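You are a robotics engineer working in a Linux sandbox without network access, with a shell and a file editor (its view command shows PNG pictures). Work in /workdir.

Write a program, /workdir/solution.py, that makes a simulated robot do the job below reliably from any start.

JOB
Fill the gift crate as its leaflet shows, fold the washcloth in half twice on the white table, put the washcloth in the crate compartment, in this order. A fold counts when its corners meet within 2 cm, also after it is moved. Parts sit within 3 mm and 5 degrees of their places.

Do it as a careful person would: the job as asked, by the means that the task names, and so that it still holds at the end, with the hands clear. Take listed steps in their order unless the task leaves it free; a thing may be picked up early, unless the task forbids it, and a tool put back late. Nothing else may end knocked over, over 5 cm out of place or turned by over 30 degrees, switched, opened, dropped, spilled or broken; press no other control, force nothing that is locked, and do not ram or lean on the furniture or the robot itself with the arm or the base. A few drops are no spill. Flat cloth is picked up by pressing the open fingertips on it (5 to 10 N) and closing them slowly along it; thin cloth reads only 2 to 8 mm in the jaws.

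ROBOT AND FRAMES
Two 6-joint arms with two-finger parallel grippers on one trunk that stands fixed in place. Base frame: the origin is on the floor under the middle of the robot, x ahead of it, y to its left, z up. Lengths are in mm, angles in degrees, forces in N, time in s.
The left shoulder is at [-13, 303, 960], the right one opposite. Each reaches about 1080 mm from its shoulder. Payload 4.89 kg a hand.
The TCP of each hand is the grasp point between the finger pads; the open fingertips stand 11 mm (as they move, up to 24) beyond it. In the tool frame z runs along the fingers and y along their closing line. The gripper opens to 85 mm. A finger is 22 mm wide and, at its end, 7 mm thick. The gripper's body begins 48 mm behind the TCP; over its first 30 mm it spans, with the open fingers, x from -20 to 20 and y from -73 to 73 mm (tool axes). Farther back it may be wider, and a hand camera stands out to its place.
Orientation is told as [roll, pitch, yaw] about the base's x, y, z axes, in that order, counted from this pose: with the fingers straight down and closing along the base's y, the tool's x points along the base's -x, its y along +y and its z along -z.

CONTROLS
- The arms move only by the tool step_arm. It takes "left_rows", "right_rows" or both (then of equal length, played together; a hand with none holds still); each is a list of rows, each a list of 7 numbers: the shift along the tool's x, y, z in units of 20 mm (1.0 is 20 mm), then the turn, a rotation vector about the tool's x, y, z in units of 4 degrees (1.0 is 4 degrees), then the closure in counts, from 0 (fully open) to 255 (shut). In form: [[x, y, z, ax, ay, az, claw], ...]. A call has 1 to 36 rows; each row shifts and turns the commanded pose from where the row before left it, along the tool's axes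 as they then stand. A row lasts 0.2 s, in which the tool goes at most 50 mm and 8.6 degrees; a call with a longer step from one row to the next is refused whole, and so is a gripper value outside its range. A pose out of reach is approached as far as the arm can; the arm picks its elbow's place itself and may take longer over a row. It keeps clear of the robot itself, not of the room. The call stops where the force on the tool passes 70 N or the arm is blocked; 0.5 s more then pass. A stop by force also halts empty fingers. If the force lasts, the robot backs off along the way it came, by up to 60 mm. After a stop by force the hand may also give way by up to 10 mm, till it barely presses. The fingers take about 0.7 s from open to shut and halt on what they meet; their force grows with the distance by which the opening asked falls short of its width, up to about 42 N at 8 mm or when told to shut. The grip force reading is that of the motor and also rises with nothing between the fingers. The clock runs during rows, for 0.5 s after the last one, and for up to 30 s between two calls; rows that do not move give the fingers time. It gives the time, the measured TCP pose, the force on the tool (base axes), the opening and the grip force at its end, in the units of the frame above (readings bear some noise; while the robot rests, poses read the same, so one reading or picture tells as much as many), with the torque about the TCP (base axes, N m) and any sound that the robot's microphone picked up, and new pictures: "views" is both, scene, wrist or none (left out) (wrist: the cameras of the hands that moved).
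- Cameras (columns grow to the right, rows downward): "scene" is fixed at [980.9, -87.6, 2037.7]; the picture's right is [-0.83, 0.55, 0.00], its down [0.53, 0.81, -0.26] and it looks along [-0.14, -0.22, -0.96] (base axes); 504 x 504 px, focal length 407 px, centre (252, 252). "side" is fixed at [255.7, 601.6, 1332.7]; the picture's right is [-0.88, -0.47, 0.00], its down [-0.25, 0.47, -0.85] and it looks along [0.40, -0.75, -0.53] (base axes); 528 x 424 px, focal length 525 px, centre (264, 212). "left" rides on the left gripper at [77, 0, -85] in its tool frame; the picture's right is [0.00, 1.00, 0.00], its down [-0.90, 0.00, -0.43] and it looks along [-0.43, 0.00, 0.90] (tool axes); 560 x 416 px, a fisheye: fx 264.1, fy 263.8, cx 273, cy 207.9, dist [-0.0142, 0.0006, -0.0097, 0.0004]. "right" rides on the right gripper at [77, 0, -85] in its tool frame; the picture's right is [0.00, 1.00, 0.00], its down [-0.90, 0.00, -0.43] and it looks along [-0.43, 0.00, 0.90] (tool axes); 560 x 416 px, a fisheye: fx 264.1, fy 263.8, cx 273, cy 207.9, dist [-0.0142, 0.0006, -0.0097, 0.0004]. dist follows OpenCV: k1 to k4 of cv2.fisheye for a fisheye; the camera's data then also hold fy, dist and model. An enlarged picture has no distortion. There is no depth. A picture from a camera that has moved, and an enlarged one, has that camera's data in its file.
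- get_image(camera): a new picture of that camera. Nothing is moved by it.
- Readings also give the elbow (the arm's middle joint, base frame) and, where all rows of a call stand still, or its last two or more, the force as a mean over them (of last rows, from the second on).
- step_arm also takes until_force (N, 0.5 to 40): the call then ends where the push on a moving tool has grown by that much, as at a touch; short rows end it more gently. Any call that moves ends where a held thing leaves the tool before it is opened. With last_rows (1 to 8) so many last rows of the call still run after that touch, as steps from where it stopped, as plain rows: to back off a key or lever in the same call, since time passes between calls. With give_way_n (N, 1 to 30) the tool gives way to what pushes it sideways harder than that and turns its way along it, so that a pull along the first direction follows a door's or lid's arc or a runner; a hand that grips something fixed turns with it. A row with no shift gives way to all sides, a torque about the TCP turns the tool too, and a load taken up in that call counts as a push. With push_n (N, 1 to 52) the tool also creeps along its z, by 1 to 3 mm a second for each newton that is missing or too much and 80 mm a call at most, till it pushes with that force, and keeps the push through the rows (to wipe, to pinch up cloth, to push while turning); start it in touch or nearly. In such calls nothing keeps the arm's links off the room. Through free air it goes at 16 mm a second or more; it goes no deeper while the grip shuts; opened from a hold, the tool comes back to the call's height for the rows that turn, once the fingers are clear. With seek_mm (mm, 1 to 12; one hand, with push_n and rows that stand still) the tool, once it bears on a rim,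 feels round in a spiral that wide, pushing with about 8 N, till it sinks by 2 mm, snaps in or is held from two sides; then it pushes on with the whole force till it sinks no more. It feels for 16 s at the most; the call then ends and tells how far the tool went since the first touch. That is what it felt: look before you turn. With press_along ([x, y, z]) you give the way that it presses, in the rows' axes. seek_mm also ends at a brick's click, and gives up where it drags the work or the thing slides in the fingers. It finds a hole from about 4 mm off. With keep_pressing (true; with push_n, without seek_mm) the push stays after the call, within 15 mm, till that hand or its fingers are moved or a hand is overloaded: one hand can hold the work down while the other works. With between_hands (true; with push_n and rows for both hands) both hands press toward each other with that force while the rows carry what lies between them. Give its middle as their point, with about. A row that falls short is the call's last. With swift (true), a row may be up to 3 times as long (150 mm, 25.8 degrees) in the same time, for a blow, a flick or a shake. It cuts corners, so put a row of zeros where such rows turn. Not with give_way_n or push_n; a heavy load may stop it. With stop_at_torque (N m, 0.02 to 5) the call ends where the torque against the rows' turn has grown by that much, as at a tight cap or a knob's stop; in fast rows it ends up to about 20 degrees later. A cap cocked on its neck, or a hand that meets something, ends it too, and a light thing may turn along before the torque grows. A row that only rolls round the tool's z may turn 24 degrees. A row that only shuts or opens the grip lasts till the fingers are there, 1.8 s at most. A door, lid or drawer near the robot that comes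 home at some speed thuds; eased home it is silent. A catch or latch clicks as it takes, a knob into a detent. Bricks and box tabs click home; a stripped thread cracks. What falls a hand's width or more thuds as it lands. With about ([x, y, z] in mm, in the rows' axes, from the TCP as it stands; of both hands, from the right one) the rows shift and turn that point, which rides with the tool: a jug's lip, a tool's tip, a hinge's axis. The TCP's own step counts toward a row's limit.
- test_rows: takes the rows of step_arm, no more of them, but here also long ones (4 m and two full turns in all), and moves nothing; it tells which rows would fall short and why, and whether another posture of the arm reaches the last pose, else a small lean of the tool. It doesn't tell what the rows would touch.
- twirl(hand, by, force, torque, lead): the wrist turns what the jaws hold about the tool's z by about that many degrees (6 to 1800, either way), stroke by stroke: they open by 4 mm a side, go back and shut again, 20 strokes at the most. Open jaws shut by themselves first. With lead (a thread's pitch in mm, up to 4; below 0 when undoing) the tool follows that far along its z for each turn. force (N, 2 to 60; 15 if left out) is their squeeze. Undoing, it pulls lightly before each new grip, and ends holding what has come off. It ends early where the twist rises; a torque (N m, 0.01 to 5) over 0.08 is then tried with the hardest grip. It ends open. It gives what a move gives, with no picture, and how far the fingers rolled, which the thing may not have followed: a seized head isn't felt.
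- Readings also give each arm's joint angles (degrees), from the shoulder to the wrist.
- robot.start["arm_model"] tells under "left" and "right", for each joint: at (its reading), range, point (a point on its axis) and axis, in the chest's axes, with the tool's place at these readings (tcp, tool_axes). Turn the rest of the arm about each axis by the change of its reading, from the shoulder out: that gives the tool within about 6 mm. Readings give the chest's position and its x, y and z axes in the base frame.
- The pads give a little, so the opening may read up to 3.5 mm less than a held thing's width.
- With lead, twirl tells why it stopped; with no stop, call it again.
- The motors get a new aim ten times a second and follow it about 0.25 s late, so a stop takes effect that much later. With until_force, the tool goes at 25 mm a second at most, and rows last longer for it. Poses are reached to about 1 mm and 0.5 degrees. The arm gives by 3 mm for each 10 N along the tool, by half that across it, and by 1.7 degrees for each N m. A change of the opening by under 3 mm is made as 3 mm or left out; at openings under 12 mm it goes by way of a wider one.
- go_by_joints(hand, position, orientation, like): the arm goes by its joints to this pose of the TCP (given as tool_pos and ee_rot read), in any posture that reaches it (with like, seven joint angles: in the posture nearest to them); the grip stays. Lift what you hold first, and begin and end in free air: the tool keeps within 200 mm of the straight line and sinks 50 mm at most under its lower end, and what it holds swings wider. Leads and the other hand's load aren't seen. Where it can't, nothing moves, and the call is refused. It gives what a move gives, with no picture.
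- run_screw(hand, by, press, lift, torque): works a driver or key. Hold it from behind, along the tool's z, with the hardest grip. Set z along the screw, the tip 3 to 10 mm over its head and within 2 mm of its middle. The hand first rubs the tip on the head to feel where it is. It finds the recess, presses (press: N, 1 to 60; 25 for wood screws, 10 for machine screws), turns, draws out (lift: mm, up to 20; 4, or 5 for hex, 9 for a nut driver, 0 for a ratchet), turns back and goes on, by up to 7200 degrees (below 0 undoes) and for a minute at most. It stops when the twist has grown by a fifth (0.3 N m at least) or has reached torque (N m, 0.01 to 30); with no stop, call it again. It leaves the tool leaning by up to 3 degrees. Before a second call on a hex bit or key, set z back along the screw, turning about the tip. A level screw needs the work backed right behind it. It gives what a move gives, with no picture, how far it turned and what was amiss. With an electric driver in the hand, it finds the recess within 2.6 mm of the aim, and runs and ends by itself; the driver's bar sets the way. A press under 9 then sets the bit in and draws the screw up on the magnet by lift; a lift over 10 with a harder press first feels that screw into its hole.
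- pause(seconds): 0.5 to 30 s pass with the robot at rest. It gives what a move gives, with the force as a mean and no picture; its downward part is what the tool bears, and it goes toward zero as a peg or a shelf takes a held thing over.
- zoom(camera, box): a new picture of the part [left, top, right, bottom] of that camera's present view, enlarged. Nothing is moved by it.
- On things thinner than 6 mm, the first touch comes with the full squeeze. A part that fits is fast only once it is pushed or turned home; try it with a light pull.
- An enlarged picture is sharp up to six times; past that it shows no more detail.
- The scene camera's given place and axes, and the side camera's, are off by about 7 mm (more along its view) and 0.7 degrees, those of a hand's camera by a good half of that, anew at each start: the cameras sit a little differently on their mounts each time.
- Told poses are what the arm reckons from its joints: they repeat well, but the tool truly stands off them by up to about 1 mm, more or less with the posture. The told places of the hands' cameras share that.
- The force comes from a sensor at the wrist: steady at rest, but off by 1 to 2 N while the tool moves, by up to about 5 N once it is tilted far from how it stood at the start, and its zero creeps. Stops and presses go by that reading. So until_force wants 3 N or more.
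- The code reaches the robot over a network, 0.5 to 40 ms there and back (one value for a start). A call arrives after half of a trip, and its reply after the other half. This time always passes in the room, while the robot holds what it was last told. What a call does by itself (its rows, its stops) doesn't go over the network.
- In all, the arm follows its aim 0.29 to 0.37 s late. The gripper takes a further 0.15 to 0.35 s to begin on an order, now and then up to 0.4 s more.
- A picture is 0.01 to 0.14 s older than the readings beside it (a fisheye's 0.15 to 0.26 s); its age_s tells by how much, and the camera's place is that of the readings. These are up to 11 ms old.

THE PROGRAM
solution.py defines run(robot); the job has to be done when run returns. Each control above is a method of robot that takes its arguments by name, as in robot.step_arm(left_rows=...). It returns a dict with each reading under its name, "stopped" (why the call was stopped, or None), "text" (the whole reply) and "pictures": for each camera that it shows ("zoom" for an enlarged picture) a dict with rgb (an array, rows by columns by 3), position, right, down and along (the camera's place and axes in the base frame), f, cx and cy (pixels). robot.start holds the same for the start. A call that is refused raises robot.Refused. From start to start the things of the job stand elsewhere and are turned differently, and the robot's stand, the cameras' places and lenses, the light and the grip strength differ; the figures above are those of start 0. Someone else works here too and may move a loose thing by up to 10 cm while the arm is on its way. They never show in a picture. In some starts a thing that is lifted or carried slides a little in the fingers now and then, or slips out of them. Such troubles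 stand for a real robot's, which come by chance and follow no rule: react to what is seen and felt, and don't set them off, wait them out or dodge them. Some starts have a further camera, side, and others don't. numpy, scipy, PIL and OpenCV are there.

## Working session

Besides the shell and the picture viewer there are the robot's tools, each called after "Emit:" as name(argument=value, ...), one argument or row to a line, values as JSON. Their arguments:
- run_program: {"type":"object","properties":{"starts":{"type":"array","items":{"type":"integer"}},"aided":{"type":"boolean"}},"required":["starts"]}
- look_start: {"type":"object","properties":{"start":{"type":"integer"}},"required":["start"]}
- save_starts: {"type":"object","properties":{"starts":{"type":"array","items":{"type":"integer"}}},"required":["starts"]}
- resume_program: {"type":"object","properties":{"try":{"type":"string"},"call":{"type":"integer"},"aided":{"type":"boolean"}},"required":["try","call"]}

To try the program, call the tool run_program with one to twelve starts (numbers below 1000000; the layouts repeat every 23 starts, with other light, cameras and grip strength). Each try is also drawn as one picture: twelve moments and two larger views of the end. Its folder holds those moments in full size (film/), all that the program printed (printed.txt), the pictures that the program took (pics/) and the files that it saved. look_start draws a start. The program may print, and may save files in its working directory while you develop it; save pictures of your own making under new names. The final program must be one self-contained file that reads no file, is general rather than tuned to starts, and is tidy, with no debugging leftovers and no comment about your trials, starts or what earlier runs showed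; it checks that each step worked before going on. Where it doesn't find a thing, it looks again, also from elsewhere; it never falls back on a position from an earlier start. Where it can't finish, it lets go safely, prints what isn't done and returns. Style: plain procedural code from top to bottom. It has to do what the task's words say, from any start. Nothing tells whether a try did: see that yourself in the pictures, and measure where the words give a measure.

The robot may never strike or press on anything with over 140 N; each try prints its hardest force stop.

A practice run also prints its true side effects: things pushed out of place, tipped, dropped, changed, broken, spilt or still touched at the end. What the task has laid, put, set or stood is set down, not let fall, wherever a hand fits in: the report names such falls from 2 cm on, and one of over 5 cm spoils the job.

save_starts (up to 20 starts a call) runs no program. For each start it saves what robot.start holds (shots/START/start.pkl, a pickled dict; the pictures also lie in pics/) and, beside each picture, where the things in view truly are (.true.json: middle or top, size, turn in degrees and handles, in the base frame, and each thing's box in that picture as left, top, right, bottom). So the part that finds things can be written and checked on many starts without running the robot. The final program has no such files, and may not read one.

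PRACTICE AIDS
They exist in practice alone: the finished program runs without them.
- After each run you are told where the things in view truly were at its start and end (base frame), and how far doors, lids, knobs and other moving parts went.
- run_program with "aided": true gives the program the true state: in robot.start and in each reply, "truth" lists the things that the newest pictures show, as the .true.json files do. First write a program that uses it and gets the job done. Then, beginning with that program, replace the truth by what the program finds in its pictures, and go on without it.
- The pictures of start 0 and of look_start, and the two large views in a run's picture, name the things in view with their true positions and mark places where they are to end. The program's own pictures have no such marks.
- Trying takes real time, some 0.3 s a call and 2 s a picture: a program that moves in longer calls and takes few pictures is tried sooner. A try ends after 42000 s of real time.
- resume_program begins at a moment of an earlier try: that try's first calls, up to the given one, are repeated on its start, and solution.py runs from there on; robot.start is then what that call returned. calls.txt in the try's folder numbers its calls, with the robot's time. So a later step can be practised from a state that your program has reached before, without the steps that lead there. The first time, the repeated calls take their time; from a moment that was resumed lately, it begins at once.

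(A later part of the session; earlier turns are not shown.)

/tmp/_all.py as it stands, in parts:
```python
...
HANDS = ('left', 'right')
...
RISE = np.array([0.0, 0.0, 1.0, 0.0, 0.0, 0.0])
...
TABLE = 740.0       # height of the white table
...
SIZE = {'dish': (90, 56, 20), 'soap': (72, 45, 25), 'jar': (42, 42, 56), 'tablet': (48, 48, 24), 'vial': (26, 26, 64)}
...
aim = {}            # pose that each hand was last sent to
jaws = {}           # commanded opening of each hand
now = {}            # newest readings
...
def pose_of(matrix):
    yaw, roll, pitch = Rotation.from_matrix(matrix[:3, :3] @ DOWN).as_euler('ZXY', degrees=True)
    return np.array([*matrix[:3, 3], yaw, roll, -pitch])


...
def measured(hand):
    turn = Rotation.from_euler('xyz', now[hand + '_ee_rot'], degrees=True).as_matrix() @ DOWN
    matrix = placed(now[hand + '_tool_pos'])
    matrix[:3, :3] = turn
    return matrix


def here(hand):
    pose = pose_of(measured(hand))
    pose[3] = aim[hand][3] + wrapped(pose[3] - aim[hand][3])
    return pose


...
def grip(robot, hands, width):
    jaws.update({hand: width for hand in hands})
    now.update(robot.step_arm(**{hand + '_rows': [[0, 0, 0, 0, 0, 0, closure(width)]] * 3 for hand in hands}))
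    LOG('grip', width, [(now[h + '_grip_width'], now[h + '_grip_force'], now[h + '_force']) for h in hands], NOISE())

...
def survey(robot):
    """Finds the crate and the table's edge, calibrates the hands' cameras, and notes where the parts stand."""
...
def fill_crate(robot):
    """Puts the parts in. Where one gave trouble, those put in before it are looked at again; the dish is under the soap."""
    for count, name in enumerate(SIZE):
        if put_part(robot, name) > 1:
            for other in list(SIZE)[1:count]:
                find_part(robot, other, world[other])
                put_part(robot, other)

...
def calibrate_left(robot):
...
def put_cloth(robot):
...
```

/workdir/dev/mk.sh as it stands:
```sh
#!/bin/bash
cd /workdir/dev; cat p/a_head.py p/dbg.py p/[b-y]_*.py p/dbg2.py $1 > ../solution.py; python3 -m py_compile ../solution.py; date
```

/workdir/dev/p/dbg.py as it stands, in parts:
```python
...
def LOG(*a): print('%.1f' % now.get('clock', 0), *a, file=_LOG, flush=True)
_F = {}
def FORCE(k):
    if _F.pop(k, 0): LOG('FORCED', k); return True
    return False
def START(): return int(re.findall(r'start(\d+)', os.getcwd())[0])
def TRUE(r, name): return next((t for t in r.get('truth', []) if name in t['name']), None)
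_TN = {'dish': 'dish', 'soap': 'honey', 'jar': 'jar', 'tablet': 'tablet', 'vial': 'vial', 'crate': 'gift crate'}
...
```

```bash
cd /workdir/dev; cat p/h_clothsee.py p/i_cloth.py; cat x4.py
```

```text
# ---------------------------------------------------------------- seeing the cloth

def outline_of(view, height):
    """The cloth's outline at that height over the table: counter-clockwise, with a point each millimetre."""
    grid, share = plan_view(view, 'cloth', world['crate'][:3, 3] + [-60, 300, 0], (300, 450), height, 1)
    mask = cv2.morphologyEx(np.uint8(cv2.GaussianBlur(share, (0, 0), 1) > 0.5), cv2.MORPH_OPEN, np.ones((5, 5)))
    contours = [each for each in cv2.findContours(mask, cv2.RETR_EXTERNAL, cv2.CHAIN_APPROX_NONE)[0] if cv2.contourArea(each) > 2000]
    if not contours:
        return None
    points = grid[0, 0, :2] + max(contours, key=cv2.contourArea)[::-1, 0]
    points = gaussian_filter1d(points, 1.5, axis=0, mode='wrap')
    length = np.cumsum(np.linalg.norm(points - np.roll(points, 1, axis=0), axis=1))
    along = np.arange(0, length[-1])
    return np.column_stack([*(np.interp(along, length, each, period=length[-1]) for each in points.T), 0 * along + TABLE + height])


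def straight(points):
    """The line through a run of points: its middle, its direction, and how far the points stray from it."""
    middle = points.mean(0)
    way = np.linalg.svd(points - middle, full_matrices=False)[2][0]
    return middle, way * np.sign(way @ (points[-1] - points[0])), np.std(np.cross(points - middle, way)[:, 2])


def corners_of(view):
    """The corners of the cloth's outline, with the edges toward either hand and a merit for being square and flat."""
    outline = outline_of(view, 4)
    if outline is None:
        return []
    ahead, behind = (unit(np.roll(outline, shift, axis=0) - outline) for shift in (-14, 14))
    sharpness = np.where(np.cross(ahead, behind)[:, 2] > 0, (ahead * behind).sum(1), -1)
    corners = []
    for index in np.flatnonzero((sharpness > -0.6) & (sharpness == maximum_filter1d(sharpness, 25, mode='wrap'))):
        runs = [outline.take(index + sign * np.arange(5, 29), axis=0, mode='wrap') for sign in (1, -1)]
        (a, right, stray), (b, left, other_stray) = map(straight, runs)
        beside = np.vstack([runs[0] - 6 * left, runs[1] - 6 * right])
        if np.cross(right, left)[2] < 0.5 or not in_sight(view, beside).all():
            continue
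        point = a + right * np.cross(b - a, left)[2] / np.cross(right, left)[2]
        inside = point + np.mgrid[6:42:2, 6:42:2].T @ np.array([right, left])
        shade = np.log(sample(view['tones'], project(view, inside))[..., 0])
        flaws = [abs(right @ left) * 2, stray + other_stray, np.linalg.norm(point - outline[index]) / 5, 25 * np.hypot(*np.gradient(shade)).mean()]
        corners.append({'point': point, 'left': left, 'right': right, 'merit': -sum(flaws), 'outline': outline})
    return corners


def corner_near(view, point, span):
    """The best corner within span of a point, if there is a fair one."""
    near = [each for each in corners_of(view) if np.linalg.norm(each['point'] - point) < span and each['merit'] > -5]
    return max(near, key=lambda each: each['merit'] - np.linalg.norm(each['point'] - point) / 15, default=None)


def best_pair(rights, lefts):
    """The two corners, for the right and the left hand, that are most likely the ends of one edge."""
    def merit(pair):
        right, left = pair
        length = np.linalg.norm(left['point'] - right['point'])
        way = (left['point'] - right['point']) / length
        bulge = np.cross(way, left['outline'] - left['point'])[:, 2].max()
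        return (right['merit'] + left['merit'] + 3 * (right['left'] - left['right']) @ way + 4 * way[1]
                - max(180 - length, length - CLOTH, 0) / 10 - bulge / 12)

    pairs = [(right, left) for right in rights for left in lefts if np.linalg.norm(right['point'] - left['point']) > 120]
    return max(pairs, key=merit, default=None)


def oblong_of(view, height):
    """The rectangle round the cloth: its pose with x pointing away from the robot, its size, and how well it is filled."""
    outline = outline_of(view, height)
    if outline is None:
        return None, np.zeros(2), 0.0
    yaw = wrapped(cv2.minAreaRect(np.float32(outline[:, :2]))[2], 90)
    pose = placed([*outline[:, :2].mean(0), TABLE], (0, 0, yaw))
    local = carried(np.linalg.inv(pose), outline)[:, :2]
    low, high = local.min(0), local.max(0)
    return pose @ placed([*(low + high) / 2, 0]), high - low, cv2.contourArea(np.float32(local)) / np.prod(high - low)


def open_corner(view, pose, size, side):
    """Where the open side of the doubled cloth meets its left (1) or right (-1) end, if that is to be seen."""
    outline = outline_of(view, 6)
    if outline is None:
        return None
    outline = outline[in_sight(view, outline - 5 * pose[:3, 0] + 5 * side * pose[:3, 1])]
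    x, y = (carried(np.linalg.inv(pose), outline)[:, :2] * [1, -side] + size / 2).T
    on_side, on_end = x[(np.abs(y - 36) < 18) & (np.abs(x) < 25)], y[(np.abs(x - 28) < 18) & (np.abs(y) < 25)]
    if min(len(on_side), len(on_end)) < 12:
        return None
    return carried(pose, [np.median(on_side) - size[0] / 2, side * (size[1] / 2 - np.median(on_end)), 0])

# ---------------------------------------------------------------- handling the cloth

def work_place():
    """The point on the table's front edge behind which the cloth is folded."""
    return np.array([table['front'], max(world['crate'][1, 3] + 365, -60), TABLE])


def in_reach(hand, point, yaw, roll=0, width=0):
    """The pose with the fingertips on the point that is in reach and leans least."""
    for tilt in sorted(range(-40, 41, 5), key=abs):
        pose = tip_pose(point, yaw, roll, tilt, width)
        if reachable(hand, pose) and reachable(hand, pose + 90 * RISE):
            return pose + RISE * (11 * abs(np.sin(np.radians(tilt))) + (width / 2 + 7) * abs(np.sin(np.radians(roll))))
    return None


def tips(hand):
    return carried(measured(hand), UP * tip_length(0))


def has_cloth(*hands, least=1.5):
    return all(jaws[hand] == 0 and now[hand + '_grip_width'] > least for hand in hands)


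def pinch(robot, hand, pose, width, drift=0):
    """Presses the open fingertips on the cloth, shuts them slowly, shifting by drift as they go, and lifts a little."""
    move(robot, {hand: pose + 30 * RISE}, step=20, width=width)
    idle = now[hand + '_force'][2]
    move(robot, {hand: pose + 3 * RISE}, step=14)
    slide = measured(hand)[:3, :3].T @ toward(pose[3] + 90) * drift / 8 / 20
    rows = [[0, 0, 0, 0, 0, 0, closure(width)]] * 3
    rows += [[*map(float, slide), 0, 0, 0, closure(each)] for each in np.linspace(width, 10, 9)[1:]]
    rows += [[0, 0, 0, 0, 0, 0, closure(0)]] * 4
    jaws[hand] = 0
    now.update(robot.step_arm(**{hand + '_rows': rows}, push_n=max(2, 7 + idle), press_along=downward(hand)))
    LOG('pinched', hand, tips(hand) - [0, 0, 740], 'tilt', pose[5], 'yaw %.0f' % pose[3], now[hand + '_grip_width'], now['stopped'] or '')
    move(robot, {hand: here(hand) + 20 * RISE}, step=10)


def let_go(robot, hands, width):
    grip(robot, hands, width)
    risen = {hand: here(hand) + 25 * RISE for hand in hands}
    move(robot, risen, step=12)
    move(robot, {hand: pose + RISE * max(0, 865 - pose[2]) for hand, pose in risen.items()})


def park(robot, hand):
    go_over(robot, hand, np.array([480, work_place()[1] + 330 * SIDE[hand], 1000, -30 * SIDE[hand], 0, 0]), width=85)


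def calibrate_left(robot):
    park(robot, 'right')
    for yaw in (-45, -25, -65):
        view = look_at(robot, 'left', world['crate'][:3, 3] + [0, 100, 0], yaw, 350)
        find_fingers(view)
        if calibrate(view, [view], 0.01) > 0.55:
            return park(robot, 'left')
    raise RuntimeError("the left hand's camera cannot be calibrated")


# ---------------------------------------------------------------- the first fold

def corner_grip(hand, corner):
    """The pose for pinching a corner, with the outer finger beside the edge toward the other hand."""
    edge = wrapped(heading(corner['left' if hand == 'right' else 'right']) + 90 * SIDE[hand]) - 90 * SIDE[hand]
    point = corner['point'] + 15 * toward(edge) + 17 * toward(edge + 90 * SIDE[hand]) + 2 * UP
    poses = (in_reach(hand, point, edge + turn, 0, 44) for turn in (0, 10, -10, 20, -20, 30, -30))
    return next((pose for pose in poses if pose is not None), None)


def within_reach(hand, corners):
    return [corner for corner in corners if corner_grip(hand, corner) is not None]


def take_corner(robot, hand, corner):
    """Looks at a corner from close by and pinches it. Tells whether the hand holds it."""
    for _ in range(3):
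        pose = corner_grip(hand, corner)
        if pose is None or not go_over(robot, hand, pose + 75 * RISE, level=840, width=70):
            return False
        expected, corner = corner['point'], corner_near(look(robot, hand), corner['point'], 45)
        if corner is None:
            return False
        LOG('corner', hand, CERR(corner['point']), 'merit %.1f' % corner['merit'], 'moved %.0f' % np.linalg.norm(corner['point'] - expected))
        pose = corner_grip(hand, corner)
        if pose is not None and np.linalg.norm(corner['point'] - expected) < 20:
            pinch(robot, hand, pose, 44)
            if has_cloth(hand):
                return True
    return False


def take_edge(robot, view):
    """Takes two neighbouring corners, one in each hand. Slack between them is drawn out before the second is taken."""
    corners = corners_of(view)
    pair = best_pair(within_reach('right', corners), corners)
    if pair is None or not take_corner(robot, 'right', pair[0]):
        return False
    way = pair[1]['point'] - pair[0]['point']
    slack = CLOTH - np.linalg.norm(way)
    if slack > 20:
        move(robot, {'right': tip_pose(tips('right') - unit(way) * slack, aim['right'][3], 0, 25)}, step=15)
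        view = look_at(robot, 'left', pair[1]['point'] - 30 * unit(way), -60, 230)
        held = {'point': tips('right') - 15 * unit(way), 'left': unit(way), 'merit': 0}
        pair = best_pair([held], within_reach('left', corners_of(view)))
        CLOG('pulled')
    return pair is not None and take_corner(robot, 'left', pair[1]) and has_cloth('right')


def both_at(point, span, lean=0, turn=0):
    """Poses of both hands that hold an edge level across a point, leaning forward."""
    return {hand: tip_pose(point + span / 2 * toward(turn + 90 * SIDE[hand]), turn - 90 * SIDE[hand], SIDE[hand] * lean) for hand in HANDS}


def draw_flat(robot):
    """Hangs the cloth by the held edge and draws it over the table's front edge, so that it lies flat behind the hands.

    Gives the span between the hands.
    """
    front, span = work_place(), CLOTH - 33
    narrow = np.clip(np.linalg.norm(tips('left') - tips('right')) - 10, 200, span - 10)
    raised = {hand: here(hand) + [-20, 0, 60, 0, 0, 0] for hand in HANDS}
    move(robot, raised, both_at(front + [20, 0, 230], narrow), both_at(front + [-50, 0, 260], narrow), step=30)
    if not move(robot, both_at(front + [-50, 0, 260], span), step=5, until_force=5):
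        span = np.clip(np.linalg.norm(tips('left') - tips('right')) - 8, narrow, span)
    LOG('span %.0f' % span, now['left_force'], now['right_force'])
    legs = [both_at(front + [x, 0, z], span, lean) for x, z, lean in ((-50, 50, 0), (40, 40, 10), (262, 25, 33))]
    if not move(robot, *legs, step=25):
        move(robot, legs[-1], step=25)
    return span


def fold_back(robot, span):
    """Brings the held edge back onto the corners that lie near the table's front, or lays it out again if they do not."""
    front = work_place()
    move(robot, both_at(front + [205, 0, 65], span, 25), both_at(front + [150, 0, 100], span, 10), step=20)
    left, right = (corner_near(look(robot, hand), front + [35, SIDE[hand] * CLOTH / 2, 4], 60) for hand in HANDS)
    CLOG('top of arc')
    edge = np.zeros(3) if None in (left, right) else left['point'] - right['point']
    if abs(np.linalg.norm(edge) - CLOTH) > 18 or not has_cloth(*HANDS) or FORCE('arc'):
        move(robot, both_at(front + [262, 0, 25], span, 33), step=20)
        return False
    LOG('free corners', CERR(left['point']), CERR(right['point']), 'length %.0f' % np.linalg.norm(edge))
    turn = heading(edge) - 90
    end = right['point'] + edge / 2 + V['back'] * toward(turn) - V['shear'] * unit(edge) + V['z1'] * UP
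    return move(robot, both_at(end + [30, 0, 38], span - V['narrow'], 0, turn), both_at(end, span - V['narrow'], 0, turn), step=15)


def fold_forward(robot, view):
    """Spreads the cloth and folds its far side onto its near side. A corner that finds no partner is drawn aside."""
    done = take_edge(robot, view)
    if done:
        span = draw_flat(robot)
        done = has_cloth(*HANDS) and fold_back(robot, span)
    elif has_cloth('right'):
        move(robot, {'right': tip_pose(work_place() + [70, -110, 25], 30, 0, 10)}, step=15)
    let_go(robot, HANDS, 50)
    park(robot, 'left')
    return done


# ---------------------------------------------------------------- the second fold

def fold_across(robot, hand, pose, size):
    """Folds the left end of the doubled cloth onto its right end. Tells whether the hand held both layers all the way."""
    yaw = heading(pose[:, 0])

    def inset(corner, left, up):
        return corner + pose[:3, :3] @ [60, left, up]

    above = in_reach(hand, inset(carried(pose, [-size[0] / 2, size[1] / 2, 0]), -21, 8), yaw, -10, 50)
    if above is None or not go_over(robot, hand, above + 70 * RISE, width=50):
        return False
    corner = open_corner(look(robot, hand), pose, size, 1)
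    grasp = None if corner is None else in_reach(hand, inset(corner, -17, 8), yaw, -10, 50)
    if grasp is None:
        return False
    pinch(robot, hand, grasp, 50, -20)
    if not has_cloth(hand, least=5.5):
        move(robot, {hand: grasp}, step=10)
        return False

    def arc(corner, *points):
        start, end = inset(carried(pose, [-size[0] / 2, size[1] / 2, 0]), -21, 8), inset(corner, V['short'], 26) + V['fx'] * pose[:3, 0]
        return [{hand: tip_pose(start + share * (end - start) + rise * UP, yaw, roll, grasp[5])} for share, rise, roll in points]

    corner = carried(pose, [-size[0] / 2, -size[1] / 2, 0])
    move(robot, *arc(corner, (0.3, 63, -5), (0.6, 87, 0), (0.75, 66, 0)), step=18)
    seen = open_corner(look(robot, hand), pose, size, -1)
    CLOG('arc2'); LOG('seen', None if seen is None else seen - corner, None if seen is None else CERR(seen))
    return move(robot, *arc(corner if seen is None else seen, (0.85, 46, 0), (1, 0, 0)), step=18) and has_cloth(hand)


def fold_again(robot, pose, size):
    hand = 'right' if work_place()[1] < 0 else 'left'
    if hand == 'left':
        park(robot, 'right')
    done = fold_across(robot, hand, pose, size)
    let_go(robot, [hand], 40)
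    park(robot, 'left')
    return done


# ---------------------------------------------------------------- folding till it is done

def cloth_shape(robot):
    """Looks at the cloth. Gives the view, its rectangle's pose and size, and how often it is folded."""
    for outlook in ((200, 80), (200, 260), (200, -250), (50, 0)):
        view = look_at(robot, 'right', work_place() + [*(outlook + chance.uniform(-15, 15, 2)), 0], 0, 340)
        pose, size, fill = oblong_of(view, 8)
        if pose is not None:
            break
    else:
        raise RuntimeError('the washcloth is not to be seen')
    if fill > 0.8 and size[0] < 175 and size[1] < 310:
        view = look_at(robot, 'right', pose[:3, 3], 0, 260)
        pose, size, fill = oblong_of(view, 8)
    halved = 125 < size[0] < 170 and fill > 0.82
    LOG('oblong', size, '%.2f' % fill); CLOG('SHAPE')
    return view, pose, size, 2 if halved and 125 < size[1] < 175 else 1 if halved and 265 < size[1] < 310 else 0


def stir(robot, view):
    """Draws the cloth by one of its flanks across the free part of the table, so that other corners come to light."""
    outline = outline_of(view, 10)
    if outline is None:
        return
    middle = outline.mean(0)
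    flanks = sorted(outline[::15], key=lambda point: np.linalg.norm(point - middle) + chance.uniform(0, 30))
    points = [point + 25 * unit(middle - point) for point in flanks if point[0] > table['front'] + 40]
    poses = (in_reach('right', point * (1 - UP) + TABLE * UP, wrapped(heading(point - middle) + 90, 180), 0, 44) for point in points)
    pose = next((pose for pose in poses if pose is not None), None)
    LOG('STIR', pose)
    if pose is None or not go_over(robot, 'right', pose + 100 * RISE, width=44):
        return
    move(robot, {'right': pose}, step=5, until_force=4)
    pinch(robot, 'right', here('right'), 44)
    start, ends = tips('right'), [work_place() + [x, y, 40] for x in (50, 240) for y in (-70, 170)]
    end = max(ends, key=lambda end: np.linalg.norm(end - start) + (end - start) @ unit(start - middle))
    move(robot, {'right': here('right') + 90 * RISE}, {'right': tip_pose(end, pose[3], 0, pose[5])}, step=20)
    let_go(robot, ['right'], 50)


def fold_cloth(robot):
    """Goes on from whatever shape the cloth has till it lies on the table, folded twice."""
    failures = 0
    for _ in range(14):
        view, pose, size, folds = cloth_shape(robot)
        on_crate = pose is not None and pose[1, 3] < world['crate'][1, 3] + 230
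        if on_crate or failures > 1 + folds:
            stir(robot, view)
            failures = 0
        elif folds == 2:
            return pose, size
        else:
            done = fold_again(robot, pose, size) if folds else fold_forward(robot, view)
            failures = 0 if done else failures + 1
    raise RuntimeError('the washcloth does not come to lie folded twice')


# ---------------------------------------------------------------- carrying the folded cloth

def push_out(robot, pose, size):
    """Pushes the folded cloth till its open side stands out over the table's front edge. Tells whether it does."""
    first = in_reach('right', carried(pose, [size[0] / 2 + 30, 0, 2]), heading(pose[:, 0]), 0, 85)
    overhang, travel = table['front'] + size[0] / 2 - pose[0, 3], 23
    for _ in range(4):
        LOG('overhang %.0f' % overhang, size); CLOG('PUSHED')
        if overhang > 19 or first is None or not go_over(robot, 'right', first + 45 * RISE, width=85):
            break
        travel += V['over'] - overhang
        last = first + [-travel, pose[1, 3] - first[1], 0, -first[3], 0, 0]
        move(robot, *[{'right': each} for each in (first, last, last + [10, 0, 10, 0, 0, 0], last + [10, 0, 60, 0, 0, 0])], step=10)
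        outline = outline_of(look_at(robot, 'right', np.array([table['front'] + 10, pose[1, 3], TABLE]), 0, 220), 12)
        if outline is None:
            return False
        overhang = table['front'] - np.min(outline[np.abs(outline[:, 1] - pose[1, 3]) < 30, 0], initial=table['front'])
    return overhang > 19


def scoop_pose(point, lean, width, turn=0):
    """The pose of the right hand, pointing forward with one finger over the other, that has the lower pad's tip at the point."""
    pose = tip_pose(point, 90 + turn, -lean, 0, width)
    return pose - [*frame(pose)[:3, 1] * width / 2, 0, 0, 0]


def clamp(robot, y):
    """Gets the lower finger under the overhanging side of the cloth and shuts on it. Tells whether it has all layers."""
    def at(x, z, lean, width):
        return {'right': scoop_pose(np.array([table['front'] + x, y, TABLE + z]), lean, width)}

    if not go_over(robot, 'right', at(-68, -30, 74, 85)['right'], level=900, width=85):
        return False
    if not move(robot, at(-9, -30, 74, 85), at(-7, 3, 78, 85), step=14):
        return False
    move(robot, at(-7, 3, 78, 45), step=5, width=45)
    move(robot, at(-3, 8, V['cl'], 45), step=5)
    for width in (33, 21, 0):
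        move(robot, at(-3, 8, V['cl'], max(width, 10)), step=3, width=width)
    grip(robot, ['right'], 0)
    CLOG('clamped'); LOG('width', now['right_grip_width'], now['right_force'])
    return has_cloth('right', least=5.5)


def unclamp(robot):
    """Opens the upper finger, draws the lower one out from under the cloth, and rises."""
    back = np.array([*measured('right')[:3, 2], 0, 0, 0])
    loose = here('right')
    if jaws['right'] == 0:
        loose += 1.5 * back - [*measured('right')[:3, 1] * 13, 0, 0, 0]
        move(robot, {'right': loose}, step=4, width=36)
    move(robot, {'right': loose - 45 * back}, {'right': loose - 60 * back + 60 * RISE}, step=8)


def lay_in(robot, goal):
    """Lifts the clamped cloth and lays it down, beginning at the far side of the goal. Tells whether it was held all the way."""
    way = [{'right': scoop_pose(carried(goal, [x, 0, z]), V['rl'], 10, heading(goal[:, 0]))} for x, z in ((55, 195), (55, 125), (32, 88), (-13, 52), (-36, 24))]
    start = here('right')
    return (move(robot, {'right': start + [35, 0, 70, 0, 0, 0]}, {'right': start + [85, 0, 185, 0, 0, 0]}, step=20)
            and move(robot, way[0], step=25) and has_cloth('right') and move(robot, *way[1:], step=10))


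def in_compartment(robot):
    """Looks whether the cloth lies folded between the compartment's walls."""
    view = look_at(robot, 'right', carried(world['crate'], [0, 80, 20]), 0, 240)
    track_crate(view)
    pose, size, fill = oblong_of(view, 22)
    CLOG('END'); LOG('oblong', size, '%.2f' % fill)
    if fill < 0.75 or size.min() < 125 or size.max() > 180:
        return False
    x, y, _ = carried(np.linalg.inv(world['crate']), outline_of(view, 22)).T
    LOG('extent', x.min().round(), x.max().round(), y.min().round(), y.max().round())
    return np.abs(x).max() < 99 and -20 < y.min() and y.max() < 179


def put_cloth(robot):
    for _ in range(3):
        pose, size = fold_cloth(robot)
        if not push_out(robot, pose, size):
            continue
        clamped = clamp(robot, pose[1, 3] + V['dy'])
        if clamped:
            lay_in(robot, world['crate'] @ placed([0, 78 + V['dy'], 6]))
        unclamp(robot)
        if clamped and in_compartment(robot):
            return
    raise RuntimeError('the washcloth does not lie folded in the compartment')
K = START() % 23
V = dict(back=(26.5, 24)[K // 2 % 2], shear=(6, 8)[K // 3 % 2], z1=(15, 19)[K % 2], short=47.5, fx=1.5, over=33, cl=45, rl=40, dy=-12)
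if K % 6 < 3: _F[('arc', 'left', 'slip')[K % 6]] = 1
_tc, _mv = take_corner, move
def take_corner(robot, hand, corner):
    return False if hand == 'left' and FORCE('left') else _tc(robot, hand, corner)
def move(robot, *legs, **o):
    if o.get('until_force') == 5 and len(legs[0]) == 2 and FORCE('slip'): grip(robot, ['left'], 30)
    return _mv(robot, *legs, **o)
def run(robot):
    now.update(robot.start); aim.update({h: pose_of(measured(h)) for h in HANDS}); jaws.update(left=85, right=85)
    LOG('V', V)
    go_over(robot, 'left', np.array([480, 220, 1080, 0, 0, 0.0]))
    survey(robot)
    for name in SIZE:
        try:
            if world[name][1, 3] > world['crate'][1, 3] + 90 and (name != 'soap' or 'dish' in seated): put_part(robot, name)
        except RuntimeError as e: LOG('FAILED', e)
    go_over(robot, 'right', np.array([500, world['crate'][1, 3] - 100, 950, 0, 0, 0]))
    view = look_at(robot, 'left', world['crate'][:3, 3] + [0, 100, 0], -45, 350)
    find_fingers(view); LOG('left calibrated', calibrate(view, [view], 0.01))
    park(robot, 'left')
    try: put_cloth(robot)
    except RuntimeError as e: LOG('FAILED', e)
```

```bash
cd /workdir/dev; cat > p/j_run.py <<'E'

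# ---------------------------------------------------------------- the job

def withdraw(robot):
    """Sets down what a hand may still hold, and lifts both hands clear."""
    for hand in HANDS:
        if now[hand + '_grip_width'] > jaws[hand] + 1.5:
            move(robot, {hand: here(hand) + RISE * (TABLE + 30 - here(hand)[2])}, step=5, until_force=4)
            grip(robot, [hand], min(now[hand + '_grip_width'] + 20, 85))
        move(robot, {hand: here(hand) + RISE * max(0, 960 - here(hand)[2])}, step=20)


def run(robot):
    for notes in (mount, white, wood, table, world, seated):
        notes.clear()
    now.update(robot.start)
    aim.update({hand: pose_of(measured(hand)) for hand in HANDS})
    jaws.update({hand: 85 for hand in HANDS})
    try:
        survey(robot)
        fill_crate(robot)
        calibrate_left(robot)
        put_cloth(robot)
        print('The crate is filled, and the washcloth lies folded in its compartment.')
    except (RuntimeError, robot.Refused) as trouble:
        LOG('FAILED', trouble)
        print('Stopped: %s. Not in place: %s.' % (trouble, ', '.join([name for name in SIZE if name not in seated] + ['washcloth'])))
    withdraw(robot)
E
cat > x6.py <<'E'
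K = START() % 23
V = dict(back=28.5, shear=(2, 4)[K // 2 % 2], z1=13, narrow=(10, 16)[K % 2], short=44, fx=1.5, over=33, cl=(45, 35)[K // 4 % 2], rl=(40, 35)[K // 4 % 2], dy=-12)
rng = np.random.default_rng(START())
DROPS = {name: rng.uniform(0.5, 0.99) for name in rng.choice(list(SIZE), K % 2, replace=False, p=[.15, .1, .3, .15, .3])}
if K in (2, 8): _F['slip'] = 1
_wb, _holds, _mv, _run = way_between, holds, move, run
def way_between(name, *a):
    legs = _wb(name, *a)
    if name in DROPS:
        n = int(DROPS.pop(name) * len(legs)); LOG('FORCED DROP', name, n, legs[n]['right'])
        move(ROBOT[0], *legs[:n], step=22)
        w = now['right_grip_width']; j = jaws['right']
        move(ROBOT[0], legs[n], step=22, width=w + 7); grip(ROBOT[0], ['right'], w + 7)
        now['right_grip_width'] = j; LOG('fell', TRUE(now, _TN[name]))
        return [{'right': here('right')}]
    return legs
def holds(width): return _holds(width) and jaws['right'] < width - 5
def move(robot, *legs, **o):
    if o.get('until_force') == 5 and len(legs[0]) == 2 and FORCE('slip'): grip(robot, ['left'], 30)
    return _mv(robot, *legs, **o)
ROBOT = []
def run(robot):
    ROBOT.append(robot); LOG('V', V, DROPS)
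    _run(robot)
E
./mk.sh x6.py
```

```text
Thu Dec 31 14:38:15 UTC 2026
```

Emit:
run_program(
  starts=[92,93,94,95,96,97,98,99,100,101,102,103],
  aided=true,
)

```text
start 92: the program ran to its end; ended at 443 s after 237 calls; force stops 0; side effects: none; picture: runs/019_start92/film.png
truly, at the start (base frame, mm): bamboo soap dish middle [684.0, -186.0, 750.0], turned 104.0 degrees; honey soap middle [850.0, -732.0, 752.0], turned -32.0 degrees; bath salts jar middle [703.0, -341.0, 768.0], turned 4.0 degrees; pink bath tablet middle [731.0, -722.0, 752.0], turned -116.0 degrees; bath oil vial middle [708.0, -474.0, 772.0], turned 135.0 degrees; washcloth middle [859.0, -31.0, 758.0], its own corners [[918.0, 10.0, 743.0], [956.0, -85.0, 743.0], [727.0, -36.0, 743.0], [871.0, 104.0, 743.0]], 36% lying open; white table top [980.0, -272.0, 740.0], turned -90.0 degrees; crate compartment top [875.0, -388.0, 746.0], turned -90.0 degrees
truly, at the end (base frame, mm): bamboo soap dish middle [834.0, -540.0, 762.0], turned 90.0 degrees; honey soap middle [835.0, -539.0, 778.0], turned -90.0 degrees; bath salts jar middle [921.0, -525.0, 780.0], turned 7.0 degrees; pink bath tablet middle [922.0, -598.0, 764.0], turned -75.0 degrees; bath oil vial middle [836.0, -613.0, 784.0], turned 58.0 degrees; washcloth middle [878.0, -388.0, 758.0], its own corners [[813.0, -445.0, 770.0], [811.0, -449.0, 749.0], [814.0, -455.0, 754.0], [817.0, -462.0, 765.0]], 28% lying open; white table top [980.0, -272.0, 740.0], turned -90.0 degrees; crate compartment top [875.0, -386.0, 746.0], turned -90.0 degrees; gift crate middle [875.0, -466.0, 757.0], turned -90.0 degrees; gift set leaflet middle [1169.0, -302.0, 873.0], turned -84.0 degrees; batch card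 middle [790.0, 390.0, 890.0], turned -87.0 degrees
The crate is filled, and the washcloth lies folded in its compartment.

start 93: the program ran to its end; ended at 975 s after 497 calls; force stops 0; side effects: none; picture: runs/019_start93/film.png
truly, at the start (base frame, mm): bamboo soap dish middle [736.0, -215.0, 750.0], turned -86.0 degrees; honey soap middle [703.0, -386.0, 752.0], turned -83.0 degrees; bath salts jar middle [862.0, -731.0, 768.0], turned 65.0 degrees; pink bath tablet middle [744.0, -728.0, 752.0], turned 180.0 degrees; bath oil vial middle [688.0, -492.0, 772.0], turned 118.0 degrees; washcloth middle [779.0, 17.0, 756.0], its own corners [[854.0, 31.0, 745.0], [850.0, -78.0, 743.0], [650.0, 73.0, 743.0], [846.0, 132.0, 744.0]], 39% lying open; white table top [980.0, -272.0, 740.0], turned -90.0 degrees; crate compartment top [875.0, -388.0, 746.0], turned -90.0 degrees; batch card middle [790.0, 390.0, 890.0], turned -87.0 degrees
truly, at the end (base frame, mm): bamboo soap dish middle [840.0, -539.0, 762.0], turned 91.0 degrees; honey soap middle [840.0, -538.0, 778.0], turned 91.0 degrees; bath salts jar middle [925.0, -525.0, 780.0], turned 123.0 degrees; pink bath tablet middle [926.0, -596.0, 764.0], turned -119.0 degrees; bath oil vial middle [841.0, -614.0, 784.0], turned 4.0 degrees; washcloth middle [879.0, -392.0, 758.0], its own corners [[814.0, -449.0, 771.0], [813.0, -457.0, 749.0], [815.0, -460.0, 755.0], [819.0, -463.0, 765.0]], 28% lying open; white table top [980.0, -272.0, 740.0], turned -90.0 degrees; crate compartment top [877.0, -386.0, 746.0], turned -89.0 degrees; gift crate middle [878.0, -466.0, 757.0], turned -89.0 degrees; gift set leaflet middle [1152.0, -361.0, 873.0], turned -84.0 degrees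; batch card middle [790.0, 390.0, 890.0], turned -87.0 degrees
solution.py:938: RuntimeWarning: invalid value encountered in arccos
  LOG('located', name, middle_of(name, pose), 'lean %.0f' % np.degrees(np.arccos(pose[2, 2])), 'q %.2f' % quality, TR(name, pose))
The crate is filled, and the washcloth lies folded in its compartment.

start 94: the program ran to its end; ended at 814 s after 420 calls; force stops 0; side effects: none; picture: runs/019_start94/film.png
truly, at the start (base frame, mm): bamboo soap dish middle [779.0, -6.0, 750.0], turned 65.0 degrees; honey soap middle [695.0, -178.0, 752.0], turned -125.0 degrees; bath salts jar middle [666.0, -364.0, 768.0], turned 46.0 degrees; pink bath tablet middle [660.0, -441.0, 752.0], turned -105.0 degrees; bath oil vial middle [741.0, -455.0, 772.0], turned 100.0 degrees; washcloth middle [834.0, 189.0, 758.0], its own corners [[918.0, 191.0, 750.0], [907.0, 99.0, 743.0], [715.0, 240.0, 743.0], [897.0, 303.0, 744.0]], 35% lying open; white table top [980.0, -72.0, 740.0], turned -90.0 degrees; crate compartment top [875.0, -188.0, 746.0], turned -90.0 degrees; gift crate middle [875.0, -267.0, 757.0], turned -90.0 degrees
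truly, at the end (base frame, mm): bamboo soap dish middle [833.0, -357.0, 762.0], turned 93.0 degrees; honey soap middle [833.0, -358.0, 778.0], turned -87.0 degrees; bath salts jar middle [917.0, -338.0, 780.0], turned 52.0 degrees; pink bath tablet middle [922.0, -409.0, 764.0], turned -127.0 degrees; bath oil vial middle [837.0, -431.0, 784.0], turned 128.0 degrees; washcloth middle [876.0, -193.0, 759.0], its own corners [[840.0, -282.0, 749.0], [801.0, -245.0, 750.0], [831.0, -265.0, 769.0], [810.0, -253.0, 769.0]], 28% lying open; white table top [980.0, -72.0, 740.0], turned -90.0 degrees; crate compartment top [864.0, -202.0, 746.0], turned -87.0 degrees; gift crate middle [869.0, -281.0, 757.0], turned -87.0 degrees; gift set leaflet middle [1103.0, -200.0, 873.0], turned -93.0 degrees; batch card middle [790.0, 590.0, 890.0], turned -87.0 degrees
The crate is filled, and the washcloth lies folded in its compartment.

start 95: the program ran to its end; ended at 669 s after 333 calls; force stops 0; side effects: none; picture: runs/019_start95/film.png
truly, at the start (base frame, mm): bamboo soap dish middle [696.0, -9.0, 750.0], turned -51.0 degrees; honey soap middle [706.0, -205.0, 752.0], turned 1.0 degrees; bath salts jar middle [701.0, -286.0, 768.0], turned -41.0 degrees; pink bath tablet middle [784.0, -519.0, 752.0], turned -50.0 degrees; bath oil vial middle [723.0, -437.0, 772.0], turned 60.0 degrees; washcloth middle [840.0, 161.0, 756.0], its own corners [[928.0, 138.0, 743.0], [894.0, 48.0, 743.0], [711.0, 232.0, 743.0], [927.0, 267.0, 743.0]], 43% lying open; white table top [980.0, -72.0, 740.0], turned -90.0 degrees; crate compartment top [875.0, -188.0, 746.0], turned -90.0 degrees; gift crate middle [875.0, -267.0, 757.0], turned -90.0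 degrees
truly, at the end (base frame, mm): bamboo soap dish middle [833.0, -343.0, 762.0], turned -89.0 degrees; honey soap middle [832.0, -343.0, 778.0], turned 91.0 degrees; bath salts jar middle [921.0, -327.0, 780.0], turned 171.0 degrees; pink bath tablet middle [921.0, -400.0, 764.0], turned -45.0 degrees; bath oil vial middle [834.0, -416.0, 784.0], turned 115.0 degrees; washcloth middle [876.0, -199.0, 758.0], its own corners [[803.0, -255.0, 768.0], [792.0, -253.0, 750.0], [819.0, -263.0, 755.0], [818.0, -270.0, 762.0]], 29% lying open; white table top [980.0, -72.0, 740.0], turned -90.0 degrees; crate compartment top [872.0, -189.0, 746.0], turned -89.0 degrees; gift crate middle [873.0, -268.0, 757.0], turned -89.0 degrees; gift set leaflet middle [1150.0, -96.0, 873.0], turned -104.0 degrees
solution.py:938: RuntimeWarning: invalid value encountered in arccos
  LOG('located', name, middle_of(name, pose), 'lean %.0f' % np.degrees(np.arccos(pose[2, 2])), 'q %.2f' % quality, TR(name, pose))
The crate is filled, and the washcloth lies folded in its compartment.

start 96: the program ran to its end; ended at 451 s after 239 calls; force stops 0; side effects: none; picture: runs/019_start96/film.png
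truly, at the start (base frame, mm): bamboo soap dish middle [666.0, 27.0, 750.0], turned 88.0 degrees; honey soap middle [707.0, -218.0, 752.0], turned 119.0 degrees; bath salts jar middle [694.0, -532.0, 768.0], turned -173.0 degrees; pink bath tablet middle [710.0, -446.0, 752.0], turned -163.0 degrees; bath oil vial middle [657.0, -352.0, 772.0], turned -169.0 degrees; washcloth middle [802.0, 160.0, 758.0], its own corners [[859.0, 180.0, 743.0], [884.0, 75.0, 743.0], [663.0, 187.0, 744.0], [857.0, 279.0, 744.0]], 40% lying open; white table top [980.0, -72.0, 740.0], turned -90.0 degrees; crate compartment top [875.0, -188.0, 746.0], turned -90.0 degrees; gift crate middle [875.0, -267.0, 757.0], turned -90.0 degrees
truly, at the end (base frame, mm): bamboo soap dish middle [833.0, -341.0, 762.0], turned -90.0 degrees; honey soap middle [834.0, -341.0, 778.0], turned 90.0 degrees; bath salts jar middle [919.0, -327.0, 780.0], turned -115.0 degrees; pink bath tablet middle [920.0, -400.0, 764.0], turned 178.0 degrees; bath oil vial middle [833.0, -415.0, 784.0], turned 106.0 degrees; washcloth middle [872.0, -192.0, 758.0], its own corners [[807.0, -246.0, 772.0], [805.0, -255.0, 749.0], [807.0, -259.0, 754.0], [810.0, -262.0, 767.0]], 27% lying open; white table top [980.0, -72.0, 740.0], turned -90.0 degrees; crate compartment top [874.0, -188.0, 746.0], turned -90.0 degrees; gift crate middle [874.0, -267.0, 757.0], turned -90.0 degrees; gift set leaflet middle [1161.0, -159.0, 873.0], turned -96.0 degrees; batch card middle [790.0, 590.0, 890.0], turned -87.0 degrees
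The crate is filled, and the washcloth lies folded in its compartment.

start 97: the program ran to its end; ended at 676 s after 346 calls; force stops 0; side effects: none; picture: runs/019_start97/film.png
truly, at the start (base frame, mm): bamboo soap dish middle [764.0, -178.0, 750.0], turned -118.0 degrees; honey soap middle [771.0, -320.0, 752.0], turned -83.0 degrees; bath salts jar middle [773.0, -431.0, 768.0], turned 150.0 degrees; pink bath tablet middle [834.0, -576.0, 752.0], turned -141.0 degrees; bath oil vial middle [705.0, -284.0, 772.0], turned 5.0 degrees; washcloth middle [844.0, 84.0, 757.0], its own corners [[926.0, 100.0, 743.0], [926.0, -1.0, 743.0], [718.0, 132.0, 743.0], [895.0, 195.0, 744.0]], 36% lying open; white table top [1030.0, -122.0, 740.0], turned -90.0 degrees; crate compartment top [925.0, -238.0, 746.0], turned -90.0 degrees
truly, at the end (base frame, mm): bamboo soap dish middle [886.0, -389.0, 762.0], turned 90.0 degrees; honey soap middle [885.0, -388.0, 778.0], turned -89.0 degrees; bath salts jar middle [970.0, -375.0, 780.0], turned 147.0 degrees; pink bath tablet middle [971.0, -446.0, 764.0], turned -62.0 degrees; bath oil vial middle [886.0, -463.0, 784.0], turned -80.0 degrees; washcloth middle [924.0, -241.0, 758.0], its own corners [[859.0, -295.0, 770.0], [858.0, -305.0, 749.0], [860.0, -309.0, 754.0], [865.0, -313.0, 764.0]], 27% lying open; white table top [1030.0, -122.0, 740.0], turned -90.0 degrees; crate compartment top [925.0, -236.0, 746.0], turned -90.0 degrees; gift crate middle [925.0, -316.0, 757.0], turned -90.0 degrees; gift set leaflet middle [1189.0, -287.0, 873.0], turned -86.0 degrees; batch card middle [840.0, 540.0, 890.0], turned -87.0 degrees
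solution.py:938: RuntimeWarning: invalid value encountered in arccos
  LOG('located', name, middle_of(name, pose), 'lean %.0f' % np.degrees(np.arccos(pose[2, 2])), 'q %.2f' % quality, TR(name, pose))
The crate is filled, and the washcloth lies folded in its compartment.

start 98: the program ran to its end; ended at 438 s after 238 calls; force stops 0; side effects: none; picture: runs/019_start98/film.png
truly, at the start (base frame, mm): bamboo soap dish middle [680.0, -5.0, 750.0], turned 1.0 degrees; honey soap middle [712.0, -303.0, 752.0], turned 154.0 degrees; bath salts jar middle [856.0, -491.0, 768.0], turned -9.0 degrees; pink bath tablet middle [734.0, -497.0, 752.0], turned 13.0 degrees; bath oil vial middle [655.0, -426.0, 772.0], turned 33.0 degrees; washcloth middle [884.0, 158.0, 760.0], its own corners [[962.0, 188.0, 743.0], [973.0, 87.0, 743.0], [755.0, 180.0, 743.0], [905.0, 290.0, 743.0]], 35% lying open; white table top [980.0, -72.0, 740.0], turned -90.0 degrees; crate compartment top [875.0, -188.0, 746.0], turned -90.0 degrees
truly, at the end (base frame, mm): bamboo soap dish middle [834.0, -338.0, 762.0], turned 90.0 degrees; honey soap middle [834.0, -338.0, 778.0], turned 90.0 degrees; bath salts jar middle [920.0, -324.0, 780.0], turned 43.0 degrees; pink bath tablet middle [921.0, -396.0, 764.0], turned 9.0 degrees; bath oil vial middle [835.0, -412.0, 784.0], turned 93.0 degrees; washcloth middle [875.0, -190.0, 758.0], its own corners [[810.0, -245.0, 771.0], [807.0, -249.0, 749.0], [808.0, -256.0, 756.0], [813.0, -261.0, 765.0]], 28% lying open; white table top [980.0, -72.0, 740.0], turned -90.0 degrees; crate compartment top [875.0, -185.0, 746.0], turned -90.0 degrees; gift crate middle [875.0, -265.0, 757.0], turned -90.0 degrees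; gift set leaflet middle [1091.0, -113.0, 873.0], turned -90.0 degrees; batch card middle [790.0, 590.0, 890.0], turned -87.0 degrees
The crate is filled, and the washcloth lies folded in its compartment.

start 99: the program ran to its end; ended at 745 s after 370 calls; force stops 0; side effects: none; picture: runs/019_start99/film.png
truly, at the start (base frame, mm): bamboo soap dish middle [710.0, -274.0, 750.0], turned -67.0 degrees; honey soap middle [707.0, -392.0, 752.0], turned 112.0 degrees; bath salts jar middle [705.0, -115.0, 768.0], turned 10.0 degrees; pink bath tablet middle [909.0, -632.0, 752.0], turned -88.0 degrees; bath oil vial middle [679.0, -479.0, 772.0], turned -107.0 degrees; washcloth middle [850.0, 43.0, 757.0], its own corners [[935.0, 76.0, 744.0], [955.0, -14.0, 743.0], [706.0, 34.0, 743.0], [869.0, 176.0, 744.0]], 42% lying open; white table top [980.0, -172.0, 740.0], turned -90.0 degrees; crate compartment top [875.0, -288.0, 746.0], turned -90.0 degrees
truly, at the end (base frame, mm): bamboo soap dish middle [834.0, -445.0, 762.0], turned -89.0 degrees; honey soap middle [834.0, -446.0, 778.0], turned 91.0 degrees; bath salts jar middle [922.0, -430.0, 780.0], turned 134.0 degrees; pink bath tablet middle [922.0, -503.0, 764.0], turned 6.0 degrees; bath oil vial middle [834.0, -520.0, 784.0], turned 143.0 degrees; washcloth middle [875.0, -299.0, 758.0], its own corners [[807.0, -353.0, 770.0], [808.0, -361.0, 749.0], [807.0, -364.0, 755.0], [813.0, -369.0, 763.0]], 28% lying open; white table top [980.0, -172.0, 740.0], turned -90.0 degrees; crate compartment top [874.0, -291.0, 746.0], turned -90.0 degrees; gift crate middle [874.0, -371.0, 757.0], turned -90.0 degrees; gift set leaflet middle [1148.0, -398.0, 873.0],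 turned -93.0 degrees; batch card middle [790.0, 490.0, 890.0], turned -87.0 degrees
The crate is filled, and the washcloth lies folded in its compartment.

start 100: the program ran to its end; ended at 1301 s after 667 calls; force stops 0; side effects: none; picture: runs/019_start100/film.png
truly, at the start (base frame, mm): bamboo soap dish middle [696.0, -109.0, 750.0], turned 131.0 degrees; honey soap middle [775.0, -635.0, 752.0], turned -77.0 degrees; bath salts jar middle [702.0, -294.0, 768.0], turned -76.0 degrees; pink bath tablet middle [715.0, -498.0, 752.0], turned -92.0 degrees; bath oil vial middle [730.0, -439.0, 772.0], turned -80.0 degrees; washcloth middle [835.0, 79.0, 757.0], its own corners [[912.0, 131.0, 746.0], [951.0, 40.0, 743.0], [694.0, 50.0, 743.0], [818.0, 208.0, 744.0]], 39% lying open; white table top [980.0, -172.0, 740.0], turned -90.0 degrees; crate compartment top [875.0, -288.0, 746.0], turned -90.0 degrees; gift crate middle [875.0, -367.0, 757.0], turned -90.0 degrees
truly, at the end (base frame, mm): bamboo soap dish middle [801.0, -499.0, 762.0], turned 96.0 degrees; honey soap middle [802.0, -498.0, 778.0], turned -84.0 degrees; bath salts jar middle [885.0, -476.0, 780.0], turned -73.0 degrees; pink bath tablet middle [892.0, -547.0, 764.0], turned -139.0 degrees; bath oil vial middle [809.0, -572.0, 784.0], turned -146.0 degrees; washcloth middle [703.0, -178.0, 755.0], its own corners [[580.0, -172.0, 738.0], [688.0, -105.0, 754.0], [812.0, -139.0, 745.0], [698.0, -66.0, 743.0]], 36% lying open; white table top [980.0, -172.0, 740.0], turned -90.0 degrees; crate compartment top [824.0, -341.0, 746.0], turned -84.0 degrees; batch card middle [790.0, 490.0, 890.0], turned -87.0 degrees; gift crate middle [832.0, -420.0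, 757.0], turned -84.0 degrees
Stopped: the washcloth does not come to lie folded twice. Not in place: washcloth.

start 101: the program ran to its end; ended at 611 s after 301 calls; force stops 0; side effects: none; picture: runs/019_start101/film.png
truly, at the start (base frame, mm): bamboo soap dish middle [702.0, 44.0, 750.0], turned -117.0 degrees; honey soap middle [708.0, -312.0, 752.0], turned -123.0 degrees; bath salts jar middle [814.0, -505.0, 768.0], turned -148.0 degrees; pink bath tablet middle [689.0, -520.0, 752.0], turned 158.0 degrees; bath oil vial middle [721.0, -440.0, 772.0], turned 78.0 degrees; washcloth middle [865.0, 165.0, 758.0], its own corners [[941.0, 203.0, 743.0], [966.0, 128.0, 751.0], [731.0, 161.0, 744.0], [889.0, 283.0, 744.0]], 35% lying open; white table top [980.0, -72.0, 740.0], turned -90.0 degrees; crate compartment top [875.0, -188.0, 746.0], turned -90.0 degrees
truly, at the end (base frame, mm): bamboo soap dish middle [832.0, -345.0, 762.0], turned 91.0 degrees; honey soap middle [833.0, -346.0, 778.0], turned 91.0 degrees; bath salts jar middle [918.0, -329.0, 780.0], turned -93.0 degrees; pink bath tablet middle [919.0, -402.0, 764.0], turned 173.0 degrees; bath oil vial middle [835.0, -418.0, 784.0], turned 86.0 degrees; washcloth middle [871.0, -197.0, 758.0], its own corners [[804.0, -254.0, 770.0], [805.0, -259.0, 749.0], [811.0, -264.0, 754.0], [811.0, -270.0, 763.0]], 28% lying open; white table top [980.0, -72.0, 740.0], turned -90.0 degrees; crate compartment top [871.0, -191.0, 746.0], turned -89.0 degrees; gift crate middle [872.0, -270.0, 757.0], turned -89.0 degrees; gift set leaflet middle [1170.0, -187.0, 873.0], turned -83.0 degrees; batch card middle [790.0, 590.0, 890.0], turned -87.0 degrees
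The crate is filled, and the washcloth lies folded in its compartment.

start 102: the program ran to its end; ended at 792 s after 383 calls; force stops 0; side effects: none; picture: runs/019_start102/film.png
truly, at the start (base frame, mm): bamboo soap dish middle [747.0, -120.0, 750.0], turned 70.0 degrees; honey soap middle [697.0, -323.0, 752.0], turned -118.0 degrees; bath salts jar middle [713.0, -663.0, 768.0], turned 114.0 degrees; pink bath tablet middle [681.0, -581.0, 752.0], turned -63.0 degrees; bath oil vial middle [711.0, -515.0, 772.0], turned -73.0 degrees; washcloth middle [888.0, 36.0, 758.0], its own corners [[974.0, 62.0, 747.0], [992.0, -8.0, 754.0], [752.0, 20.0, 744.0], [916.0, 152.0, 744.0]], 36% lying open; white table top [980.0, -172.0, 740.0], turned -90.0 degrees; crate compartment top [875.0, -288.0, 746.0], turned -90.0 degrees; gift crate middle [875.0, -367.0, 757.0], turned -90.0 degrees
truly, at the end (base frame, mm): bamboo soap dish middle [841.0, -441.0, 762.0], turned -90.0 degrees; honey soap middle [842.0, -440.0, 778.0], turned 90.0 degrees; bath salts jar middle [926.0, -427.0, 780.0], turned 124.0 degrees; pink bath tablet middle [927.0, -499.0, 764.0], turned 29.0 degrees; bath oil vial middle [841.0, -515.0, 784.0], turned -12.0 degrees; washcloth middle [883.0, -293.0, 758.0], its own corners [[819.0, -349.0, 771.0], [816.0, -354.0, 749.0], [821.0, -364.0, 754.0], [822.0, -366.0, 765.0]], 27% lying open; white table top [980.0, -172.0, 740.0], turned -90.0 degrees; crate compartment top [879.0, -288.0, 746.0], turned -90.0 degrees; gift crate middle [879.0, -367.0, 757.0], turned -90.0 degrees; gift set leaflet middle [1150.0, -219.0, 873.0], turned -76.0 degrees
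solution.py:938: RuntimeWarning: invalid value encountered in arccos
  LOG('located', name, middle_of(name, pose), 'lean %.0f' % np.degrees(np.arccos(pose[2, 2])), 'q %.2f' % quality, TR(name, pose))
The crate is filled, and the washcloth lies folded in its compartment.

start 103: the program ran to its end; ended at 489 s after 270 calls; force stops 0; side effects: none; picture: runs/019_start103/film.png
truly, at the start (base frame, mm): bamboo soap dish middle [712.0, -161.0, 750.0], turned 60.0 degrees; honey soap middle [726.0, -348.0, 752.0], turned 85.0 degrees; bath salts jar middle [710.0, -457.0, 768.0], turned 15.0 degrees; pink bath tablet middle [644.0, -447.0, 752.0], turned 179.0 degrees; bath oil vial middle [720.0, -634.0, 772.0], turned 53.0 degrees; washcloth middle [864.0, 34.0, 757.0], its own corners [[938.0, 84.0, 743.0], [978.0, -5.0, 743.0], [736.0, 22.0, 743.0], [834.0, 168.0, 743.0]], 37% lying open; white table top [980.0, -172.0, 740.0], turned -90.0 degrees; crate compartment top [875.0, -288.0, 746.0], turned -90.0 degrees
truly, at the end (base frame, mm): bamboo soap dish middle [834.0, -440.0, 762.0], turned -90.0 degrees; honey soap middle [833.0, -440.0, 778.0], turned 90.0 degrees; bath salts jar middle [920.0, -426.0, 780.0], turned 15.0 degrees; pink bath tablet middle [920.0, -497.0, 764.0], turned 148.0 degrees; bath oil vial middle [834.0, -513.0, 784.0], turned 43.0 degrees; washcloth middle [876.0, -292.0, 759.0], its own corners [[807.0, -346.0, 770.0], [796.0, -346.0, 749.0], [826.0, -367.0, 756.0], [809.0, -350.0, 763.0]], 28% lying open; white table top [980.0, -172.0, 740.0], turned -90.0 degrees; crate compartment top [875.0, -286.0, 746.0], turned -90.0 degrees; gift crate middle [875.0, -366.0, 757.0], turned -90.0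 degrees; gift set leaflet middle [1163.0, -195.0, 873.0], turned -81.0 degrees; batch card middle [790.0, 490.0, 890.0], turned -87.0 degrees
The crate is filled, and the washcloth lies folded in its compartment.
```

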